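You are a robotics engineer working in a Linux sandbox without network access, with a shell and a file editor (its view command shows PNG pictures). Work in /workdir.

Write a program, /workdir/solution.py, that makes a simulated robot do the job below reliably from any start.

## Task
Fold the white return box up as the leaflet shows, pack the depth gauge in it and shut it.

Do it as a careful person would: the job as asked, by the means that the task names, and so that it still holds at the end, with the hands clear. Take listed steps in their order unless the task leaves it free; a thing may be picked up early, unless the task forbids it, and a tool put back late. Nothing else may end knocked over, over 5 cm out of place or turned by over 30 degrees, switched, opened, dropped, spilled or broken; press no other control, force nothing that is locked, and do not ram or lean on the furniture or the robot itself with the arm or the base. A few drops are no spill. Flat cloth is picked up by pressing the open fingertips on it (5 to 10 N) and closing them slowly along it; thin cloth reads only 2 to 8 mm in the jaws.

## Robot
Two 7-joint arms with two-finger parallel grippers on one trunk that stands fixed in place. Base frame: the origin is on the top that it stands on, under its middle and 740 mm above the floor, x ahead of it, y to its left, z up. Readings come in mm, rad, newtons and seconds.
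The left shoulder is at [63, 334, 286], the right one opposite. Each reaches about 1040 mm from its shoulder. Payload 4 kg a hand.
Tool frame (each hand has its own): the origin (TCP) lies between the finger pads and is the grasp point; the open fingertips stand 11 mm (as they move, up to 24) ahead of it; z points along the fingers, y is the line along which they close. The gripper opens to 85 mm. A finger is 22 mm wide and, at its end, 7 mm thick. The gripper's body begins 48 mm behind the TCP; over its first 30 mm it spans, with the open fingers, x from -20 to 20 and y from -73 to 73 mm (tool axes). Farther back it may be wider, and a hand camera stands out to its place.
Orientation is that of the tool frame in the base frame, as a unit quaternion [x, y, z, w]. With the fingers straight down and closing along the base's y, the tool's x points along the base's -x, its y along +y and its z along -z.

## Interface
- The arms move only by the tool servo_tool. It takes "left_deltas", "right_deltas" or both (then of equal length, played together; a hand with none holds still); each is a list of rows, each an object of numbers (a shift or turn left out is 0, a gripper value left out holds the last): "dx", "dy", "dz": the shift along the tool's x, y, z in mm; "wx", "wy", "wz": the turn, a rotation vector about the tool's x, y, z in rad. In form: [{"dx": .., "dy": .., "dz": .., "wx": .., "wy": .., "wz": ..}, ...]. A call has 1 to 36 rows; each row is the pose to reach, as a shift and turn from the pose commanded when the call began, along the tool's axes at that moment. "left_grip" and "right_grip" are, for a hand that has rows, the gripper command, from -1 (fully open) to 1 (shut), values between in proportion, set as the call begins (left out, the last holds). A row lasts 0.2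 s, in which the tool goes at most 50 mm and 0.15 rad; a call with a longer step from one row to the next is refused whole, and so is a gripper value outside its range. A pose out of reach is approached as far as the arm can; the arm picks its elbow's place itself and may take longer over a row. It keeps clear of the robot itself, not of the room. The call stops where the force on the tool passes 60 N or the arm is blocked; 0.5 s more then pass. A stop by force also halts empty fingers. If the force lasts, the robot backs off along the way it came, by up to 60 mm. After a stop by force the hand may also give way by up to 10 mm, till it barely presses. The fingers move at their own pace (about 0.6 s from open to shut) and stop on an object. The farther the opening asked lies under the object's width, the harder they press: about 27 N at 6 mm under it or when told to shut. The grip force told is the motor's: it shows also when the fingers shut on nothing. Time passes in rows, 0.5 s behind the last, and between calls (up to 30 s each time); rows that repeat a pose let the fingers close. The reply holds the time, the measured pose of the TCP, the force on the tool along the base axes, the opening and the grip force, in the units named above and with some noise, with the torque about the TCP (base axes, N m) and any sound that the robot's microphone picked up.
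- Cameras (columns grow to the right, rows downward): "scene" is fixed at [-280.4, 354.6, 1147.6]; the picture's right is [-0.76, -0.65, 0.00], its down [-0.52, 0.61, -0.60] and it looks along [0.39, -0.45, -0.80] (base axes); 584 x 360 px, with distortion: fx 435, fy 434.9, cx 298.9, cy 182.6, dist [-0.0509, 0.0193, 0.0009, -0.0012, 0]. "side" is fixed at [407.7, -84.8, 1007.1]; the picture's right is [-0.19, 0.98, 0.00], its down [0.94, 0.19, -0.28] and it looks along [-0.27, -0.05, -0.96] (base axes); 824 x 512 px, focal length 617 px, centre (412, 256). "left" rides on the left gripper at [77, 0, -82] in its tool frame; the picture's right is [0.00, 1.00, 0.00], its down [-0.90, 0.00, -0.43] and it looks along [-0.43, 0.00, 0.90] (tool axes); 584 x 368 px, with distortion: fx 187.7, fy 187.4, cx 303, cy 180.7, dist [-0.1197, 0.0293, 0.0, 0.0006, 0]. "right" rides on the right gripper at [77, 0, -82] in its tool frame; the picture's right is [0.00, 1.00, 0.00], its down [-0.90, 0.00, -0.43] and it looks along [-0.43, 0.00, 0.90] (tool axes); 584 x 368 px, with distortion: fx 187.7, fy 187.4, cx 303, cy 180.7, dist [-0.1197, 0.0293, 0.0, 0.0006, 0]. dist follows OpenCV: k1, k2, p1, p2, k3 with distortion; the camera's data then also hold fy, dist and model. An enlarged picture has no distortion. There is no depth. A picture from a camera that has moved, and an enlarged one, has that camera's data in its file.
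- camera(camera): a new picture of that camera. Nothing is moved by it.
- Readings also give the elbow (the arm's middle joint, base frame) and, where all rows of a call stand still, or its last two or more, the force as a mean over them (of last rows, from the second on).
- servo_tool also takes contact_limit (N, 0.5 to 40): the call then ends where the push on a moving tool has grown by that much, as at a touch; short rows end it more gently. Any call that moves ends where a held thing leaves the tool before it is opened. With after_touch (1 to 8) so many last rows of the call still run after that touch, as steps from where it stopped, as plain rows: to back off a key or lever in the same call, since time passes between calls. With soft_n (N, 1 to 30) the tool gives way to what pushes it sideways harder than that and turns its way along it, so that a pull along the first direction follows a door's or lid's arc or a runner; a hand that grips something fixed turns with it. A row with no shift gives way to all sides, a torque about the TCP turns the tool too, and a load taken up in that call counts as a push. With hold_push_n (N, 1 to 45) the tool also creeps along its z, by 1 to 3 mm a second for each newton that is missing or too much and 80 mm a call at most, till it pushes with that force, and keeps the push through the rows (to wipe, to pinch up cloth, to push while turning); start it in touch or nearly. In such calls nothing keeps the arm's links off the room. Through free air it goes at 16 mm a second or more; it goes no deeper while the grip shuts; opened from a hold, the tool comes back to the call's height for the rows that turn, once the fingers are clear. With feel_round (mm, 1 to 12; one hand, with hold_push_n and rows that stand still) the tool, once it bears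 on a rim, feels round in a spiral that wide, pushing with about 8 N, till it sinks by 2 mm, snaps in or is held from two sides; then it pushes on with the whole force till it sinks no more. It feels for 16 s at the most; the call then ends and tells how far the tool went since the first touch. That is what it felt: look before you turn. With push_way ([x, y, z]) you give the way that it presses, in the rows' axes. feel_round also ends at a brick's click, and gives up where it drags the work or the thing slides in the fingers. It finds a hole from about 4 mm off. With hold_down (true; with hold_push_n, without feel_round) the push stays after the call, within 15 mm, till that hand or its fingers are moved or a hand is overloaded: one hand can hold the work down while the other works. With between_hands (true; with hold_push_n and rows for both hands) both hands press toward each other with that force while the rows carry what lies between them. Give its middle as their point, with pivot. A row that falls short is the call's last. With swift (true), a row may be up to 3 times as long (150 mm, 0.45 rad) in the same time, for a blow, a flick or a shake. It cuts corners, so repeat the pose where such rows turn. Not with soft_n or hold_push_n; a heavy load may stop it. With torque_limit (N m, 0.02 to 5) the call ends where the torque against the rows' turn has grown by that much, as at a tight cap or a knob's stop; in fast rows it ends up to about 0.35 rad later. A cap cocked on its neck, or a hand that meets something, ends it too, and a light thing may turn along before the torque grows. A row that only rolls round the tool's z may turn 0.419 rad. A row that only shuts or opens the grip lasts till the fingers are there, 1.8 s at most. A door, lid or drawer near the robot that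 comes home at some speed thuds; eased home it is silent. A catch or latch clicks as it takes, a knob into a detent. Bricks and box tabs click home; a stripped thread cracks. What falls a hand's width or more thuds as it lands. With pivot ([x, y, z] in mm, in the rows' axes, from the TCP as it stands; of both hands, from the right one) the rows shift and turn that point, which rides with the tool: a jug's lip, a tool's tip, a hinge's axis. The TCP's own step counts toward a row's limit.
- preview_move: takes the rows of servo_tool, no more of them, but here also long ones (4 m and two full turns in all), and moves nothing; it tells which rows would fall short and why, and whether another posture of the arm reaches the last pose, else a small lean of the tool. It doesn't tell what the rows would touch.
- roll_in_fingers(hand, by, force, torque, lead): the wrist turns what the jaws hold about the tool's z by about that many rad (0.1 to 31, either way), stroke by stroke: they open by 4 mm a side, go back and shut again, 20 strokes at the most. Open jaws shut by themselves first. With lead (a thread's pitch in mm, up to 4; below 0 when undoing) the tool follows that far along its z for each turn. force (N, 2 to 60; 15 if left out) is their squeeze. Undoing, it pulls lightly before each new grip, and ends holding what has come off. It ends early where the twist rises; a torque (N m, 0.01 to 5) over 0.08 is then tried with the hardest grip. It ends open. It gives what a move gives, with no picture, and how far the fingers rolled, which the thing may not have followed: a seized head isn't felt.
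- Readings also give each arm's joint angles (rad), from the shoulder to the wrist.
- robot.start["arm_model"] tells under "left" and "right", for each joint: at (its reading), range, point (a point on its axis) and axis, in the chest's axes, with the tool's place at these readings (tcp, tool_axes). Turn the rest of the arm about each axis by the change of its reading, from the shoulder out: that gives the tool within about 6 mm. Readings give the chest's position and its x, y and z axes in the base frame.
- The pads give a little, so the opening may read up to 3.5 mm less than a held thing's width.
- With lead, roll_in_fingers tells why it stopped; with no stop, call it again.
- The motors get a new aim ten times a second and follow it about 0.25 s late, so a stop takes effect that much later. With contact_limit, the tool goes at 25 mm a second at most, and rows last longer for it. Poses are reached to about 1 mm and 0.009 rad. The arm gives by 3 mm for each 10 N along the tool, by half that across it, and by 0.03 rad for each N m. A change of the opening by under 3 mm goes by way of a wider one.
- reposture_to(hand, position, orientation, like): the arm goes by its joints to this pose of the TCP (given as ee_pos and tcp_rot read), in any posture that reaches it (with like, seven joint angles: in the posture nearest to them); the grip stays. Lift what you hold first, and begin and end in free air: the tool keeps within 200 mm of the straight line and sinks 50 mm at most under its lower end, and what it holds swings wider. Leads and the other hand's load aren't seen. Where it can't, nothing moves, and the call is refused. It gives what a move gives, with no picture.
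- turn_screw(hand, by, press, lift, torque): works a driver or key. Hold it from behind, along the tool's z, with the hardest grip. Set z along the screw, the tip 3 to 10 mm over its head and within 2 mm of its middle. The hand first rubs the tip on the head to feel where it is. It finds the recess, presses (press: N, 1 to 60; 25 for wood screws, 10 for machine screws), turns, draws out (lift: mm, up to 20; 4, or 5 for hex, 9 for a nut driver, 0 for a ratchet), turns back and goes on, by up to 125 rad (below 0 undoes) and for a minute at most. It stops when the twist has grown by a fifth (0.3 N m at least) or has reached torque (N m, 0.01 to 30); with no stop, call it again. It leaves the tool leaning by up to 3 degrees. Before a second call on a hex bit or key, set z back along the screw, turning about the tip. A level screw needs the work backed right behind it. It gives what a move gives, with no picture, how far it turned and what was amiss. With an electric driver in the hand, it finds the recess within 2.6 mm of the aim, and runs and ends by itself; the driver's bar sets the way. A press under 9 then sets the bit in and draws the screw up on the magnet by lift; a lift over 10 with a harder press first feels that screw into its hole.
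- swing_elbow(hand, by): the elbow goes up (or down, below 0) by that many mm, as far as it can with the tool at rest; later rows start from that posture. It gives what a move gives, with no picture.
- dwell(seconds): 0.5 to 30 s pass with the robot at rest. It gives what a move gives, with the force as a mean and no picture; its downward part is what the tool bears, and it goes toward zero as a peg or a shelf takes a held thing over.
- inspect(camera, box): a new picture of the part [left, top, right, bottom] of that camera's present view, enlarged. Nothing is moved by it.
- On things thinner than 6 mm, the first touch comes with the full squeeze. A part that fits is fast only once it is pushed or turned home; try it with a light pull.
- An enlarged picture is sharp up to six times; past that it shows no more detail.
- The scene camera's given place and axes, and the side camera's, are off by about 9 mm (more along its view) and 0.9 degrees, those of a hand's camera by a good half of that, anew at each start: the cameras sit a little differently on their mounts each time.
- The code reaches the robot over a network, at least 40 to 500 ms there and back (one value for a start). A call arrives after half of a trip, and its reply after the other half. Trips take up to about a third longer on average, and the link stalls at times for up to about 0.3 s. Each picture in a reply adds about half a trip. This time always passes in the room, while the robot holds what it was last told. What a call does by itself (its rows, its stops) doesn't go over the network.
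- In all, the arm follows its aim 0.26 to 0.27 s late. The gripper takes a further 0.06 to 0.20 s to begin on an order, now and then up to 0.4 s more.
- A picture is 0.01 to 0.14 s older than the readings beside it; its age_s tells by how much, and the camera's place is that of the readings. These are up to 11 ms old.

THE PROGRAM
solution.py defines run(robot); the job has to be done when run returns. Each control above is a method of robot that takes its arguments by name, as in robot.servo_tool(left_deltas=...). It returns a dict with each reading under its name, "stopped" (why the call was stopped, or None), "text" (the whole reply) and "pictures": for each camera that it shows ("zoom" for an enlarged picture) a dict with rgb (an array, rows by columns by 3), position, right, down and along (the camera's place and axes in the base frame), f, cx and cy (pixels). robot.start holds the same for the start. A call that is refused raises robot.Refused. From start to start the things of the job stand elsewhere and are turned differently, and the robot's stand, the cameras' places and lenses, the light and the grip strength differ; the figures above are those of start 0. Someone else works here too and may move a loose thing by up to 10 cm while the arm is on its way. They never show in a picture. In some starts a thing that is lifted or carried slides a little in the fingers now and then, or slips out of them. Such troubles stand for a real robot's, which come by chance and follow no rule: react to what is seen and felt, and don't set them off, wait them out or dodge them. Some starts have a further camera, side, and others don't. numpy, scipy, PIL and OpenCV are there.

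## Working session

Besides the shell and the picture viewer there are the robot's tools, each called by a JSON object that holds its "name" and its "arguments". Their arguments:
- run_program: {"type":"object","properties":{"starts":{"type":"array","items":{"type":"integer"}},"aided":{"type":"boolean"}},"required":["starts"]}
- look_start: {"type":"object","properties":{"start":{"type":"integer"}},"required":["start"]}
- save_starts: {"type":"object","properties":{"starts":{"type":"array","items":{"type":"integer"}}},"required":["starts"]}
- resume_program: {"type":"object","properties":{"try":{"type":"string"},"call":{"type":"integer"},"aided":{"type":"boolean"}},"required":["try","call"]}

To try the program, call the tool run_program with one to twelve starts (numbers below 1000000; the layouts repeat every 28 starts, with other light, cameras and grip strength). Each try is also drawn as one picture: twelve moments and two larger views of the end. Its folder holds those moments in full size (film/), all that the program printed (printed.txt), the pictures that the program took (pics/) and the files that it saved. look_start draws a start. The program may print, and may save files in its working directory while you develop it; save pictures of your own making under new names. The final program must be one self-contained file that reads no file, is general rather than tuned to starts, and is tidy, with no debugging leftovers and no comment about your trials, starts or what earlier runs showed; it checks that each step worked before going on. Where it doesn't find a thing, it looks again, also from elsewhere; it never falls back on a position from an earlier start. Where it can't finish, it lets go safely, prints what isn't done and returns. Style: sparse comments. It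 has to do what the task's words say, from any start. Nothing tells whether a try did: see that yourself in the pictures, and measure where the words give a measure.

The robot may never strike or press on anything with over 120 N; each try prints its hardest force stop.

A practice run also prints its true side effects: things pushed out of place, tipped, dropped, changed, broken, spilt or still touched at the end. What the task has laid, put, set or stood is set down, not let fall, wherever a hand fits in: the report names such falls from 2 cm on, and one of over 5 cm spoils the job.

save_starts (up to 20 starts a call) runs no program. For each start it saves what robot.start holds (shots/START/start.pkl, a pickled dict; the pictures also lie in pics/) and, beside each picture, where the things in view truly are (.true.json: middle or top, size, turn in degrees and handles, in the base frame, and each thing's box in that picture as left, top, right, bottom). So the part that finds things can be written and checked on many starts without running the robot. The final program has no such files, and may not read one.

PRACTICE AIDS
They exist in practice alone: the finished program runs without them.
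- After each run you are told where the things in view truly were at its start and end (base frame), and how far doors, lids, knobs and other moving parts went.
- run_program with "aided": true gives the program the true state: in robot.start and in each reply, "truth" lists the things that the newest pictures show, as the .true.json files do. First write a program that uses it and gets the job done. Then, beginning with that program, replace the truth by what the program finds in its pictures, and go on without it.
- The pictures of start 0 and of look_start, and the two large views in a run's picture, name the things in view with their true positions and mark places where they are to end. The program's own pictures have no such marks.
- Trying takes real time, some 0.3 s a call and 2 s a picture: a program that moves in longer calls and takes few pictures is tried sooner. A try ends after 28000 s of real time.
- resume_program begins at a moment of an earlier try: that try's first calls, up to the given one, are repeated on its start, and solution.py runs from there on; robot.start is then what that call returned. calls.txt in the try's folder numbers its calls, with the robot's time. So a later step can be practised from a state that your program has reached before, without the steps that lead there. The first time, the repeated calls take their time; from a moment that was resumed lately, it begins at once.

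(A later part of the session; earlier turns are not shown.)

```bash
cd /workdir && wc -l src/*.py && cat mk.sh && ls runs | tail -15 && cat src/a_base.py
```

```text
  275 src/a_base.py
  100 src/b_card.py
  301 src/c_eyes.py
  263 src/d_plan.py
  389 src/e_steps.py
  410 src/f_job.py
   91 src/z_debug.py
 1829 total
cd /workdir; cat src/[a-f]_*.py src/z_debug.py > solution.py; echo "CHEAT = ${1:-False}" >> solution.py; python3 -c "import solution"; date
074_start4
074_start5
074_start9
075_start11
075_start16
075_start17
075_start20
075_start25
075_start27
075_start3
075_start4
075_start6
075_start7
075_start8
075_start9
"""Fold the white return box, pack the depth gauge in it and shut it.

Lengths are mm, angles degrees, forces N. The box frame has its origin under the middle of the
floor panel, X toward the right side and Y toward the lid.
"""
import itertools
import re
from contextlib import suppress

import cv2
import numpy as np
from scipy import ndimage
from scipy.spatial.transform import Rotation

HANDS = ('left', 'right')
OTHER = {'left': 'right', 'right': 'left'}
OUTWARD = {'left': 1, 'right': -1}


class Setback(Exception):
    """A step did not work and may be tried again."""


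class GiveUp(Exception):
    """The job cannot be finished."""


# ---------------------------------------------------------------- geometry

def vec(*v):
    return np.array(v, float)


def norm(v):
    return np.sqrt(np.einsum('...i,...i->...', v, v))


def unit(v):
    return v / np.maximum(norm(v), 1e-9)[..., None]


def cs(deg):
    return np.cos(np.radians(deg)), np.sin(np.radians(deg))


def wrap(deg):
    return (deg + 180) % 360 - 180


def bearing(v):
    return np.degrees(np.arctan2(v[..., 1], v[..., 0]))


def rot(v):
    return Rotation.from_rotvec(v).as_matrix()


def rot_log(R):
    return Rotation.from_matrix(R).as_rotvec()


def rot_z(deg):
    c, s = cs(np.asarray(deg, float))
    o = np.zeros_like(c)
    return np.stack([c, -s, o, s, c, o, o, o, o + 1], -1).reshape(c.shape + (3, 3))


def tool(heading, lean=(0, 0)):
    """Fingers down, the camera toward heading, the hand leaning toward +x and +y by lean."""
    z = unit(vec(-np.tan(np.radians(lean[0])), -np.tan(np.radians(lean[1])), -1))
    x = vec(*cs(heading), 0)
    x = unit(x - z * (x @ z))
    return np.stack([x, np.cross(z, x), z], 1)


def finger_reach(opening):
    return 24.1 - 55 * (1 - np.sqrt(1 - ((opening / 2 - 5) / 57.15) ** 2))


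def tip_at(point, R, offset=(0, 0, 24)):
    """The tool pose that puts the given point of the fingers on point."""
    return np.asarray(point, float) - R @ vec(*offset), R


def finger(point, heading, lean=(0, 0)):
    return tip_at(point, tool(heading, lean))


def raised(pose, dz):
    return pose[0] + vec(0, 0, dz), pose[1]


def above(pose, z):
    return raised(pose, max(0, z - pose[0][2]))


def stacked(poses):
    return np.array([p for p, _ in poses]), np.array([R for _, R in poses])


def place_points(place, points):
    return points @ np.swapaxes(rot_z(place[..., 2]), -1, -2) + (place * vec(1, 1, 0))[..., None, :]


def place_pose(place, pose):
    """A pose in the box frame, seen from the base; place is (x, y, yaw), or an array of them."""
    B = rot_z(place[..., 2])
    return B @ pose[0] + place * vec(1, 1, 0), B @ pose[1]


def box_pose(place, pose):
    B = rot_z(place[2]).T
    return B @ (pose[0] - place * vec(1, 1, 0)), B @ pose[1]


# ---------------------------------------------------------------- arms

UPPER_ARM, FOREARM, WRIST = 420.8, 314.3, 309.5
HAND_BALLS = vec((0, 0, 5, 20), (0, 42, -45, 30), (0, -42, -45, 30), (0, 0, -100, 45), (77, 0, -90, 33),
                 (-55, 0, -115, 28), (0, 0, -170, 45), (0, 0, -240, 45), (0, 0, -WRIST, 52))
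ELBOW_PLAY = vec(*[0] * 9, 5, 12, 20, 25, 20, 12, 5, 0)
FOOT, MAST = 47, 22
FOOT_HEIGHTS = vec(110, 340, 340)


class Arms:
    def __init__(self, robot):
        self.robot = robot
        self.state = robot.start
        chest = vec(*robot.start['chest position'])
        self.shoulder = {}
        for h in HANDS:
            points = robot.start['arm_model'][h]['point']
            self.shoulder[h] = chest + vec(*points[0][:2], points[1][2])
        self.feet = vec((0, 0), *(s[:2] for s in self.shoulder.values()))
        self.aim = {h: self.pose(h) for h in HANDS}
        self.opening = {h: 85 for h in HANDS}
        self.barred = {h: [] for h in HANDS}
        self.heard = ''

    def note(self, reply):
        if 'left_ee_pos' in reply:
            self.state = reply
        return reply

    def pose(self, h):
        return vec(*self.state[h + '_ee_pos']), Rotation.from_quat(self.state[h + '_tcp_rot']).as_matrix()

    def force(self, h):
        return vec(*self.state.get(h + '_mean force', self.state[h + '_contact_force']))

    def gap(self, h):
        return self.state[h + '_opening']

    def dwell(self, seconds):
        self.note(self.robot.dwell(seconds=seconds))

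    def deltas(self, h, poses):
        p0, R0 = self.aim[h]
        return [dict(zip(('dx', 'dy', 'dz', 'wx', 'wy', 'wz'), map(float, (*R0.T @ (p - p0), *rot_log(R0.T @ R)))))
                for p, R in poses]

    def move(self, paths, step=45, turn=0.14, hold=0, grip=None, laden=False, **options):
        """Play the hands' lists of poses together; raises Setback where they are stopped or fall short."""
        count = max(map(len, paths.values()))
        paths = {h: [self.aim[h]] + p + p[-1:] * (count - len(p)) for h, p in paths.items()}
        rows = {h: [] for h in paths}
        for i in range(count):
            legs = {h: (p[i + 1][0] - p[i][0], rot_log(p[i][1].T @ p[i + 1][1])) for h, p in paths.items()}
            n = int(np.ceil(max(max(norm(d) / step, norm(w) / turn, 1e-3) for d, w in legs.values())))
            for h, (d, w) in legs.items():
                rows[h] += [(paths[h][i][0] + d * k / n, paths[h][i][1] @ rot(w * k / n)) for k in range(1, n + 1)]
        for h in rows:
            rows[h] += rows[h][-1:] * hold
        self.opening.update(grip or {})
        total = len(next(iter(rows.values())))
        for part in np.array_split(np.arange(total), -(-total // 36)):
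            args = dict(options)
            for h in rows:
                args[h + '_deltas'] = self.deltas(h, [rows[h][k] for k in part])
                args[h + '_grip'] = float(np.clip(1 - self.opening[h] / 42.5, -1, 1))
            reply = self.note(self.robot.servo_tool(**args))
            self.heard += reply.get('heard') or ''
            self.aim.update({h: rows[h][part[-1]] for h in rows})
            if reply['stopped'] or 'out of reach' in reply['text']:
                wanted, rest = dict(self.aim), re.search(r'row (\d+).*left the tool', reply['stopped'] or '')
                self.settle(*HANDS)
                for h in re.findall(r'(left|right) hand out of reach', reply['text']):
                    self.barred[h].append(self.balls(h, *self.aim[h])[0][:9, :2])
                if laden or not rest:
                    raise Setback(reply['stopped'] or 'a pose was out of reach')
                # Card that slips from between the fingers ends a call too, and relaxes both arms.
                rest = {h: rows[h][part[0] + int(rest[1]):] or rows[h][-1:] for h in rows}
                return self.move({h: rest.get(h, [wanted[h]]) for h in HANDS}, step, turn, 2, **options)

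    def settle(self, *hands):
        """In free air, take the measured pose as the commanded one."""
        for h in hands:
            self.aim[h] = self.pose(h)

    def balls(self, h, p, R):
        """Spheres (centres, radii) that cover the hand and the arm, with the elbow up."""
        hand = p[..., None, :] + HAND_BALLS[:, :3] @ np.swapaxes(R, -1, -2)
        S, wrist = self.shoulder[h], hand[..., -1, :]
        span = np.clip(norm(wrist - S), 150, 730)[..., None]
        u = unit(wrist - S)
        along = (UPPER_ARM ** 2 - FOREARM ** 2 + span ** 2) / (2 * span)
        elbow = S + u * along + unit(vec(0, 0, 1) - u * u[..., 2:]) * np.sqrt(np.maximum(UPPER_ARM ** 2 - along ** 2, 0))
        links = [wrist + (elbow - wrist) * t for t in (.25, .5, .75, 1)] + [elbow + (S - elbow) * t for t in (.25, .5, .75, 1)]
        return np.concatenate([hand, np.stack(links, -2)], -2), np.r_[HAND_BALLS[:, 3], [50] * 8]

    def drift(self, h):
        return self.balls(h, *self.pose(h))[0][12] - self.state[h + '_elbow']

    def twisted(self, h):
        """Whether the arm has left its plain posture, for which all reaches are worked out."""
        joints = self.state[h + '_joint angles']
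        return norm(self.drift(h)) > 140 or abs(joints[2]) > 1.5 or abs(joints[4]) > 2.3

    def lift_elbow(self, h):
        """The elbow drifts aside as the arm works; put it back on top."""
        drift = self.drift(h)
        if norm(drift) > 45 and drift[2] > 2:
            with suppress(self.robot.Refused):
                self.note(self.robot.swing_elbow(hand=h, by=float(drift[2] + 3)))
            self.settle(h)

    def roll(self, h, p, R):
        """The camera's heading round the tool, counted from the way the arm reaches out."""
        x, z = R[..., 0], R[..., 2]
        level = x - (z - vec(0, 0, 1)) * x[..., 2:] / (z[..., 2:] - 1)
        return wrap(bearing(level) - bearing(p - z * WRIST - self.shoulder[h]))

    def ease(self, h, p, R, centres, radii):
        """How far (about mm) a pose is from the arm's limits and the robot's own feet."""
        wrist, elbow = centres[..., 8, :], centres[..., 12, :]
        span = norm(wrist - self.shoulder[h])
        bend = np.degrees(np.arccos(np.clip(np.sum(unit(wrist - elbow) * R[..., 2], -1), -1, 1)))
        beside = norm(centres[..., :13, None, :2] - self.feet) - [0, *(25 * (g != h) for g in HANDS)]
        feet = np.maximum(beside - FOOT, centres[..., :13, None, 2] - FOOT_HEIGHTS).min(-1)
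        pillars = np.minimum(feet, beside[..., 0] - MAST) - radii[:13] - 8
        return np.min([span - 252, 710 - span, 2.5 * (113 - bend), 1.5 * (172 - abs(self.roll(h, p, R))), pillars.min(-1)], 0)

    def apart(self, poses, skip=0):
        """The clearance between the two arms; skip leaves out so many spheres of both hands."""
        (a, ra), (b, rb) = (self.balls(h, *poses[h]) for h in HANDS)
        gaps = norm(a[..., :, None, :] - b[..., None, :, :]) - (ra + ELBOW_PLAY)[:, None] - rb - ELBOW_PLAY
        gaps[..., :skip, :skip] = 1e3
        return gaps.min((-1, -2))

    def swing(self, h, start, goal, count, bulge=0):
        """Poses along an arc round the shoulder that never rolls the wrist through its stop."""
        S, ends = self.shoulder[h], []
        for p, R in (start, goal):
            lean = np.cross(vec(0, 0, -1), R[:, 2])
            lean = unit(lean) * np.arcsin(min(1, norm(lean)))
            heading = bearing(rot(-lean) @ R[:, 0])
            out = bearing(p - R[:, 2] * WRIST - S)
            ends.append(vec(norm((p - S)[:2]), bearing(p - S), p[2], *lean[:2], out + wrap(heading - out)))
        poses = []
        for t in np.linspace(0, 1, count + 1)[1:]:
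            r, a, z, lx, ly, heading = ends[0] + (ends[1] - ends[0]) * t
            poses.append((vec(*(S[:2] + (r + bulge * np.sin(np.pi * t)) * vec(*cs(a))), z), rot(vec(lx, ly, 0)) @ tool(heading)))
        return poses

    def straighten(self, h, pose):
        """Take the pose in the plain posture with the elbow up."""
        side = -OUTWARD[h]
        out, roll = np.radians(bearing(pose[0] - self.shoulder[h])), np.radians(self.roll(h, *pose))
        try:
            self.note(self.robot.reposture_to(hand=h, position=pose[0].tolist(), like=[side * out, .2, 0, 1.5, 0, 1.4, side * roll],
                                              orientation=Rotation.from_matrix(pose[1]).as_quat().tolist()))
        except self.robot.Refused:
            self.move({h: self.swing(h, self.aim[h], pose, 8)}, hold=2)
        self.settle(h)
```

```bash
cd /workdir && cat src/b_card.py src/c_eyes.py
```

```text
# ---------------------------------------------------------------- the card

CARD = 3.0
HALF_X, HALF_Y, WALL = 81.5, 61.5, 39.0
EAR_Y, TOP_Y, INNER_Y, INNER_END = 58.2, 100.5, 107.4, 145.5
LID_Y, FLAP_Y, WING_X, WING = 101.0, 213.7, 77.2, 30.5
BACK = LID_Y - HALF_Y
SIDES = {-1: 'left', 1: 'right'}
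GAUGE = vec(92, 52, 19)
SQUARE = 96  # no hinge stays bent farther than this


def panels():
    """name: (parent, outline when flat); the first edge of an outline is its hinge."""
    def across(*half):
        return [(-half[0][0], half[0][1]), *half, *[(-x, y) for x, y in half[:0:-1]]]

    table = {
        'floor': (None, across((HALF_X, -HALF_Y), (HALF_X, HALF_Y))),
        'front': ('floor', across((HALF_X, -HALF_Y), (HALF_X, -TOP_Y))),
        'top': ('front', across((79.5, -TOP_Y), (79.5, -INNER_Y))),
        'inner': ('top', across((79.5, -INNER_Y), (76, -INNER_END))),
        'back': ('floor', across((HALF_X, HALF_Y), (HALF_X, LID_Y))),
        'lid': ('back', across((WING_X, LID_Y), (WING_X, FLAP_Y))),
        'flap': ('lid', across((72.5, FLAP_Y), (61, 244.7))),
    }
    right = {
        'side': ('floor', [(HALF_X, -EAR_Y), (HALF_X, EAR_Y), (120.5, EAR_Y), (120.5, -EAR_Y)]),
        'front ear': ('side', [(84, -EAR_Y), (119, -EAR_Y), (119, -89), (108.7, -108.8), (84, -108.8)]),
        'back ear': ('side', [(84, EAR_Y), (119, EAR_Y), (119, 85), (108.7, 105.3), (84, 105.3)]),
        'wing': ('lid', [(WING_X, 107), (WING_X, 208), (107.7, 196.3), (107.7, 142.5), (100.5, 125), (88, 112)]),
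    }
    for sx, side in SIDES.items():
        for name, (parent, outline) in right.items():
            table[f'{side} {name}'] = (f'{side} side' if parent == 'side' else parent, [(sx * x, y) for x, y in outline])
    return {name: (parent, vec(*outline)) for name, (parent, outline) in table.items()}


class Card:
    """The blank as hinged slabs, with points along their rims to match with pictures."""

    def __init__(self):
        self.panels = panels()
        self.names = list(self.panels)
        self.slabs, self.axes, rim = [], [], []
        for i, (name, (parent, outline)) in enumerate(self.panels.items()):
            ends = np.roll(outline, -1, 0)
            ways = unit(ends - outline)
            out = ways[:, ::-1] * vec(1, -1)
            out *= np.sign(np.sum(out * (outline - outline.mean(0)), 1))[:, None]
            hinges = [o[:2] for n, (p, o) in self.panels.items() if p == name or (n == name and parent)]
            folded = [any(abs((h - a) @ o).max() < 0.1 for h in hinges) for a, o in zip(outline, out)]
            self.slabs.append((np.r_[np.c_[out, np.zeros(len(out))], [(0, 0, 1), (0, 0, -1)]],
                               np.r_[np.sum(out * outline, 1), CARD, 0], np.r_[folded, 1, 1]))
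            self.axes.append(np.cross(vec(*-out[0], 0), vec(0, 0, 1)))
            for a, b, way in zip(outline, ends, ways):
                count = int(norm(b - a) / 6)
                rim += [(i, *(a + (b - a) * (k + .5) / count), z, *way, 0) for k in range(count) for z in (0, CARD)]
        rim = vec(*rim)
        self.owner, self.rim, self.ways = rim[:, 0].astype(int), rim[:, 1:4], rim[:, 4:]

    def hanging_on(self, hinge):
        return [self.names.index(hinge)] + [i for n, (parent, _) in self.panels.items() if parent == hinge for i in self.hanging_on(n)]

    def frames(self, place, folds):
        """Each panel's turn and shift from the flat blank to the base frame."""
        done = {None: (rot_z(place[2]), vec(*place[:2], 0))}
        for (name, (parent, outline)), axis in zip(self.panels.items(), self.axes):
            R, t = done[parent]
            Q, hinge = rot(axis * np.radians(folds.get(name, 0))), vec(*outline[0], CARD / 2)
            done[name] = R @ Q, t + R @ (hinge - Q @ hinge)
        return np.array([done[n][0] for n in self.names]), np.array([done[n][1] for n in self.names])

    def rim_points(self, frames, pick):
        R, t = (f[self.owner[pick]] for f in frames)
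        return np.einsum('nij,nj->ni', R, self.rim[pick]) + t, np.einsum('nij,nj->ni', R, self.ways[pick])

    def outline(self, place, folds):
        return self.rim_points(self.frames(place, folds), slice(None, None, 10))[0]

    def shadow(self, place, folds):
        """Points on the table under the card."""
        patch = ground(place, (280, 280), 8)
        return patch[np.isfinite(self.cast(self.frames(place, folds), vec(*place[:2], 5000), patch)[0])]

    def cast(self, frames, eye, targets):
        """Along rays from the eye: the share of the way to the first panel, and whether it is white there."""
        rays = np.ascontiguousarray((targets - eye).reshape(-1, 3).T, 'f4')
        depth, white = np.full(rays.shape[1], np.inf), np.zeros(rays.shape[1])
        for (normals, offsets, colour), R, t in zip(self.slabs, *frames):
            normals = normals @ R.T
            rate = normals.astype('f4') @ rays
            reach = (offsets + normals @ (t - eye)).astype('f4')[:, None] / np.where(rate == 0, 1e-9, rate)
            entries = np.where(rate < 0, reach, -np.inf)
            entry = entries.max(0)
            hit = (entry < np.where(rate >= 0, reach, np.inf).min(0)) & (entry > 0) & (entry < depth)
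            depth[hit], white[hit] = entry[hit], colour[entries[:, hit].argmax(0)]
        return depth.reshape(targets.shape[:-1]), white.reshape(targets.shape[:-1])


# ---------------------------------------------------------------- seeing

class View:
    """One picture of a hand's camera, in colour measures that shadows hardly change."""

    def __init__(self, picture, hand, eyes):
        self.picture, self.hand, self.eyes = picture, hand, eyes
        self.axes = vec(picture['right'], picture['down'], picture['along'])
        rgb = picture['rgb'].astype('f4')
        soft = cv2.GaussianBlur(rgb, (0, 0), 0.8)
        logs = np.log(soft + 3)
        hue = logs[..., 0] - logs[..., 2]
        if hand not in eyes.brown:
            lit = hue[soft.max(2) > 45]
            eyes.brown[hand] = np.median(lit[lit > np.percentile(lit, 96) - 0.12])
        brown = eyes.brown[hand]
        self.hue = hue - brown
        self.light = soft.mean(2)
        self.green = logs[..., 1] - (logs[..., 0] + logs[..., 2]) / 2
        self.pale = (rgb[..., 1] + rgb[..., 2]) / 2 - rgb[..., 0] * (np.exp(-brown) + np.exp(0.06 - brown / 2)) / 2
        self.wood = np.clip((self.hue + 0.3) / 0.1, 0, 1) * (abs(self.green - 0.06) < 0.16)
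        self.bare = self.wood * (self.hue > -0.12) * (self.light > 45)
        self.white = np.clip((-0.28 - self.hue) / 0.1, 0, 1) * np.clip((self.light - 40) / 25, 0, 1)

    def eye(self):
        return vec(*self.picture['position']) + self.eyes.mount[self.hand][:3] @ self.axes

    def project(self, points, mount=None):
        c, m = self.picture, self.eyes.mount[self.hand] if mount is None else mount
        q = ((points - vec(*c['position'])) @ self.axes.T - m[:3]) @ rot(np.radians(m[3:]))
        z = np.maximum(q[..., 2], 1e-3)
        x, y = q[..., 0] / z, q[..., 1] / z
        r2 = np.minimum(x * x + y * y, 6)
        k1, k2, p1, p2, k3 = c.get('dist', [0] * 5)
        k = 1 + k1 * r2 + k2 * r2 ** 2 + k3 * r2 ** 3
        uv = np.stack([c['f'] * (x * k + 2 * p1 * x * y + p2 * (r2 + 2 * x * x)) + c['cx'],
                       c.get('fy', c['f']) * (y * k + 2 * p2 * x * y + p1 * (r2 + 2 * y * y)) + c['cy']], -1)
        return np.where((r2 < 6)[..., None], uv, -1e3)

    def read(self, layer, uv):
        uv = (uv - 0.5).astype('f4')
        return cv2.remap(layer.astype('f4', copy=False), uv[..., 0], uv[..., 1], cv2.INTER_LINEAR)

    def plan(self, layer, grid):
        return self.read(layer, self.project(grid))


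def ground(centre, half, cell, z=0.0):
    x, y = (centre[k] + np.arange(-half[k], half[k] + 1e-6, cell) for k in (0, 1))
    return np.stack(np.broadcast_arrays(x[:, None], y[None, :], z), -1)


def blend(folds, usual, share):
    return {**folds, **{n: min(SQUARE, share * a + (1 - share) * folds.get(n, 0)) for n, a in usual.items()}}


def best_match(layers, patterns, grid, turns):
    """Slide and turn the patterns over the layers; gives (score, x, y, turn) of the best fit."""
    best, mid = (-np.inf,), (len(patterns[0]) - 1) // 2
    layers = [cv2.copyMakeBorder(a.astype('f4'), mid, mid, mid, mid, cv2.BORDER_CONSTANT) for a in layers]
    for turn in turns:
        M = cv2.getRotationMatrix2D((mid, mid), float(turn), 1)
        score = sum(cv2.matchTemplate(a, cv2.warpAffine(p.astype('f4'), M, p.shape), cv2.TM_CCORR)
                    for a, p in zip(layers, patterns))
        at = np.unravel_index(score.argmax(), score.shape)
        best = max(best, (float(score[at]), *grid[at][:2], float(turn)))
    return best


def rim_pattern(mask, width):
    """Weights that sum to one just inside the mask, and to minus one just outside."""
    inside = mask & (ndimage.distance_transform_edt(mask) <= width)
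    outside = ~mask & (ndimage.distance_transform_edt(~mask) <= width)
    return inside / max(inside.sum(), 1) - outside / max(outside.sum(), 1)


class Eyes:
    def __init__(self, arms):
        self.arms, self.card, self.brown = arms, Card(), {}
        self.mount = {h: np.zeros(6) for h in (*HANDS, 'scene')}
        self.certainty = np.diag(np.tile(vec(4, 4, 5, .5, .5, .5), 2) ** -2)

    def look(self, h):
        return View(self.arms.note(self.arms.robot.camera(camera=h))['pictures'][h], h, self)

    def search(self, views, place, folds, half, turns, cell=4):
        """The box's rough place, within half of the given one; gives its score too."""
        frames = self.card.frames(place, folds)
        patch, grid = ground(place, (280, 280), cell), ground(place, (half + 280, half + 280), cell)
        layers = [v.plan(v.white - v.wood, grid) / 2 / len(views) for v in views]
        patterns = [rim_pattern(np.isfinite(self.card.cast(frames, v.eye(), patch)[0]), 14 / cell) for v in views]
        if not any(folds.values()):
            layers, patterns = [np.clip(sum(layers) * len(views), -.5, .5)], patterns[:1]
        score, x, y, turn = best_match(layers, patterns, grid, turns)
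        return vec(x, y, wrap(place[2] + turn)), score

    def home_in(self, views, place, folds, half, turns):
        """Tall parts seem to shift farther than they do, so a long way is gone in steps."""
        for _ in range(4):
            way = self.search(views, place, folds, half, turns)[0] - place
            if norm(way[:2]) < 10:
                return place + way
            place, half, turns = place + way * (.7, .7, 1), 30 + 0.5 * norm(way[:2]), range(-12, 13, 3)
        return place

    def colours(self, views, place, folds):
        """How many pixels within the card's outline show the table, and how many show white."""
        points = self.card.rim_points(self.card.frames(place, folds), slice(None))[0]
        counts = vec(0, 1)
        for v in views:
            uv, mask = v.project(points), np.zeros(v.hue.shape, 'u1')
            for i in range(len(self.card.names)):
                corners = uv[(self.card.owner == i) & (uv[:, 0] > -1e3)]
                if len(corners) > 4:
                    cv2.fillPoly(mask, [corners[::2].astype('i4')], 1)
            mask = cv2.erode(mask, np.ones((3, 3))) > 0
            counts += v.bare[mask].sum(), v.white[mask].sum()
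        return counts

    def bare(self, views, place, folds):
        table, white = self.colours(views, place, folds)
        return table / (table + white)

    def support(self, views, place, folds, hinges=('floor',)):
        """How well the pictures bear out the panels that hang on these hinges."""
        frames = self.card.frames(place, folds)
        among = np.isin(self.card.owner, sum(map(self.card.hanging_on, hinges), []))
        edges = [self.match_rim(v, frames, 3, among)[3:] for v in views]
        return (sum(2 * np.sum(good * (1 - abs(shift) / 5)) - 0.15 * len(good) for shift, good in edges)
                + self.colours(views, place, folds) @ vec(-1, 0.3) / 40)

    def locate(self, views, place, folds, usual, finished, half, turns):
        """The best fit near the place. The hinges in usual were to be bent to those angles, and most likely are if that finished."""
        likely = {name: a if finished else folds.get(name, 0) for name, a in usual.items()}

        def worth(p, f, hinges=('floor',)):
            misses = abs(vec(*(f[name] - a for name, a in likely.items())))
            return self.support(views, p, f, hinges) - np.sum(np.minimum(misses, 20) / 2 + misses / 16) * (1 if finished else .4)

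        def measured(p):
            f = max((blend(folds, usual, t) for t in np.arange(0, 1.25, 0.1)), key=lambda f: worth(p, f, usual))
            for name, a in usual.items():
                angles = np.r_[f[name], a, min(0, a - 10, folds.get(name, 0)) - 5:min(SQUARE, a + 26):5]
                f = max(({**f, name: b} for b in angles), key=lambda f: worth(p, f, [name]))
            return f

        def fitted(p, f):
            fit = self.refine(views, p, f, {name: 5 if name in usual else 2 for name in (*usual, 'back', 'lid') if abs(f.get(name, 0)) > 5})
            for name in f:
                if abs(fit.folds[name] - f[name]) > 5:
                    fit.folds = max(fit.folds, {**fit.folds, name: f[name]}, key=lambda g: worth(fit.place, g, [name]))
            return worth(fit.place, fit.folds), fit

        fits, best = [], lambda options: max(options, key=lambda option: option[0])[1]
        for share in (0,) if not usual else (1, 0, .25, .55) if finished else (0, 1, .25, .55):
            guess = blend(folds, usual, share)
            found = self.home_in(views, place, guess, half, turns)
            new = [fitted(p, guess) for p in [place, found][:1 + (norm(wrap(found - place)) > 5)]]
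            if usual:
                new.append(fitted(best(new).place, measured(best(new).place)))
            fits += new
            if best(fits).share > 0.5:
                break
        return best(fits)

    def match_rim(self, view, frames, span, among=True):
        """For the rim points in view: their indices, pixels, normals, and the shift to the edge seen there."""
        card, eye = self.card, view.eye()
        points, ways = card.rim_points(frames, slice(None))
        across = unit(np.cross(ways, points - eye))
        uv = view.project(points)
        normal = unit(view.project(points + ways * .5) - uv)[:, ::-1] * vec(1, -1)
        rate = np.sum((view.project(points + across * .1) - uv) * normal, 1) * 10
        size = vec(*view.pale.shape[::-1])
        pick = np.flatnonzero(((uv > 8) & (uv < size - 8)).all(1) & (abs(rate) > 0.1) & among)
        fan = lambda pixels: points[pick, None] + (across[pick] / rate[pick, None])[:, None] * pixels[:, None]
        depth, white = card.cast(frames, eye, fan(vec(-.2, .2)))
        pick = pick[(white[:, 0] != white[:, 1]) & (depth.min(1) > 0.985)]
        if not len(pick):
            return pick, uv[pick], normal[pick], np.zeros(0), np.zeros(0, bool)
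        fine = card.cast(frames, eye, fan(np.arange(-6.125, 6.2, .25)))[1]
        model = ndimage.gaussian_filter1d((fine[:, 1:] + fine[:, :-1]) / 2, 3.2, axis=1)[:, 8:-8:2]
        model -= model.mean(1, keepdims=True)
        power = np.maximum(np.sum(model ** 2, 1), 1e-6)[:, None]
        lines = uv[pick, None] + normal[pick, None] * np.arange(-4 - span, 4.1 + span, .5)[:, None]
        pale, hue = (np.lib.stride_tricks.sliding_window_view(view.read(a, lines), 17, 1) for a in (view.pale, view.hue))
        gain = np.einsum('nsk,nk->ns', pale, model) / power
        likeness = gain * np.sqrt(power / (17 * pale.var(2) + 17 * 2 ** 2))
        likeness[(np.einsum('nsk,nk->ns', hue, model) / power > -0.22) | (gain < 10)] = 0
        rows, k = np.arange(len(pick)), np.clip(likeness.argmax(1), 1, likeness.shape[1] - 2)
        a, b, c = (likeness[rows, k + d] for d in (-1, 0, 1))
        shift = (k + np.clip((a - c) / np.minimum(2 * (a - 2 * b + c), -1e-6), -.5, .5)) / 2 - span
        return pick, uv[pick], normal[pick], shift, (b > 0.85) & (b >= a) & (b >= c) & (np.minimum(a, c) > 0)

    def refine(self, views, place, folds, loose=None, learn=False):
        """Fit the box's place, the loose hinges {name: spread} and the cameras' mounts to the edges seen."""
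        loose, card, before = loose or {}, self.card, dict(self.mount)
        x0 = np.r_[self.mount['left'], self.mount['right'], place, [folds.get(n, 0) for n in loose]]
        prior = np.diag(np.r_[np.zeros(12), vec(30, 30, 10, *loose.values()) ** -2])
        prior[:12, :12] = self.certainty
        frames_of = lambda x: card.frames(x[12:15], {**folds, **dict(zip(loose, x[15:]))})
        mount_of = lambda x, v: x[:6] if v.hand == 'left' else x[6:12]
        x = x0.copy()
        for span in (8, 5, 3, 2, 2):
            self.mount = dict(before, left=x[:6], right=x[6:12])
            found = [self.match_rim(v, frames_of(x), span) for v in views]
            trials = [x] + list(x + 0.01 * np.eye(len(x)))
            frames = [frames_of(y) if k == 0 or k > 12 else None for k, y in enumerate(trials)]
            J, r = [], []
            for v, (pick, _, normal, shift, good) in zip(views, found):
                along = np.array([np.sum(v.project(card.rim_points(f or frames[0], pick[good])[0], mount_of(y, v)) * normal[good], 1)
                                  for y, f in zip(trials, frames)])
                J.append((along[1:] - along[0]).T / 0.01)
                r.append(shift[good])
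            J, r, dx = np.concatenate(J), np.concatenate(r), np.zeros(len(x))
            for width in span * vec(1, .6, .4, .25):
                w = 1 / (1 + ((r - J @ dx) / width) ** 2) ** 2
                information = J.T * w @ J + prior
                dx = np.linalg.solve(information, J.T * w @ r + prior @ (x0 - x))
            x = x + dx
            x[15:] = np.minimum(x[15:], SQUARE)
        close = np.sum(abs(r - J @ dx) < 1)
        fit = Fit(x[12:15], {**folds, **dict(zip(loose, x[15:]))}, close / max(1, sum(len(f[0]) for f in found)), close,
                  np.sqrt(np.diag(np.linalg.inv(information)))[12:])
        self.mount = before
        if learn and fit.share > 0.3:
            self.mount = dict(before, left=x[:6], right=x[6:12])
            self.certainty = np.linalg.inv(np.linalg.inv(information)[:12, :12])
        return fit


class Fit:
    def __init__(self, place, folds, share, count, spread):
        self.place, self.folds, self.share, self.count, self.spread = place, folds, share, count, spread


def find_gauge(views, centre, half, cell, turns):
    """Match the gauge's top (dark frame, pale display, green button); gives its place and a score."""
    x, y, _ = np.moveaxis(ground((0, 0), (66, 66), cell), -1, 0)
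    mean = lambda mask: mask / mask.sum()
    body, button = (abs(x) < 46) & (abs(y) < 26), (abs(x - 31) < 11) & (abs(y + 10) < 7)
    display = (abs(x + 10) < 26) & (abs(y) < 17)
    frame = body & ~display & (x < 18)
    patterns = [(mean(display) - mean(frame)) / 3, 2 * (mean(button) - mean(frame)), -rim_pattern(body, 10 / cell) / 3]
    grid = ground(centre, (half, half), cell, GAUGE[2])
    found = []
    for v in views:
        layers = np.log(np.clip(v.light, 25, None)), np.clip(v.green, 0.1, 0.4), v.wood
        seen = v.plan(np.ones_like(v.wood), grid) > 0.99
        found.append(best_match([seen * v.plan(a - a.mean(), grid) for a in layers], patterns, grid, turns))
    score, *place = max(found)
    return vec(*place), score


class Table:
    """The table's top as a rectangle, with the things on it that are not part of the job."""
    CELL, HALF, TALL = 10, 1100, 280

    def __init__(self, views, covered, feet):
        grid = ground((0, 0), (self.HALF, self.HALF), self.CELL)
        xy = grid[..., :2]
        free = np.max([v.plan(v.wood, grid) for v in views], 0) > 0.5
        known = norm(xy[..., None, :] - feet).min(-1) < FOOT + 15
        known[self.cells(covered)] = True
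        free |= ndimage.binary_dilation(known, iterations=2)
        parts, _ = ndimage.label(ndimage.binary_opening(free, iterations=3))
        top = xy[parts == np.bincount(parts[parts > 0]).argmax()]
        top = top + np.random.default_rng(0).uniform(-.5, .5, top.shape) * self.CELL
        bins = np.arange(-1.5 * self.HALF, 1.5 * self.HALF, self.CELL)
        counts = lambda turn: np.array([np.histogram(a, bins)[0] for a in (top @ rot_z(turn)[:2, :2]).T])
        turn = max(np.arange(0, 90, 0.5), key=lambda t: np.sum((counts(t)[:, 2:] - counts(t)[:, :-2]) ** 2.0))
        low, high = np.array([bins[np.flatnonzero(c > 0.2 * c.max())[[0, -1]] + (0, 1)] for c in counts(turn)]).T
        axes = rot_z(turn)[:2, :2].T
        self.normals, self.limits = np.r_[-axes, axes], np.r_[-low, high]
        inside = self.limits - xy @ self.normals.T
        things = ndimage.binary_opening((inside.min(-1) > 0) & ~free, np.ones((5, 5)))
        distance, nearest = ndimage.distance_transform_edt(~things, return_indices=True)
        self.distance = (distance - 0.5) * self.CELL
        # A wall may stand close behind the side that the things are on.
        long_sides = np.tile(high - low == min(high - low), 2)
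        crowd = np.sum(inside[things & (norm(xy - vec(200, 0)) < 700)] < 250, 0)
        rear = np.argmax(crowd * long_sides)
        self.overhang = np.where(np.arange(4) == rear, 50, np.where(long_sides, 600, 100))
        # The leaflet leans back from its front edge.
        parts, count = ndimage.label(things)
        fronts = np.r_[0, ndimage.maximum(inside[..., rear], parts, np.arange(count) + 1)]
        self.depth = fronts[parts[tuple(nearest)]] - inside[..., rear] + 15

    def cells(self, points):
        index = np.round((points[..., :2] + self.HALF) / self.CELL).astype(int).clip(0, 2 * self.HALF // self.CELL)
        return index[..., 0], index[..., 1]

    def inside(self, points):
        return (self.limits - points[..., :2] @ self.normals.T).min(-1)

    def clearance(self, points):
        cells, z = self.cells(points), points[..., 2]
        beside = np.maximum(self.distance[cells], np.maximum(z - self.TALL, 0.42 * z - 0.91 * self.depth[cells]))
        return np.minimum(beside, (self.limits + self.overhang - points[..., :2] @ self.normals.T).min(-1))
```

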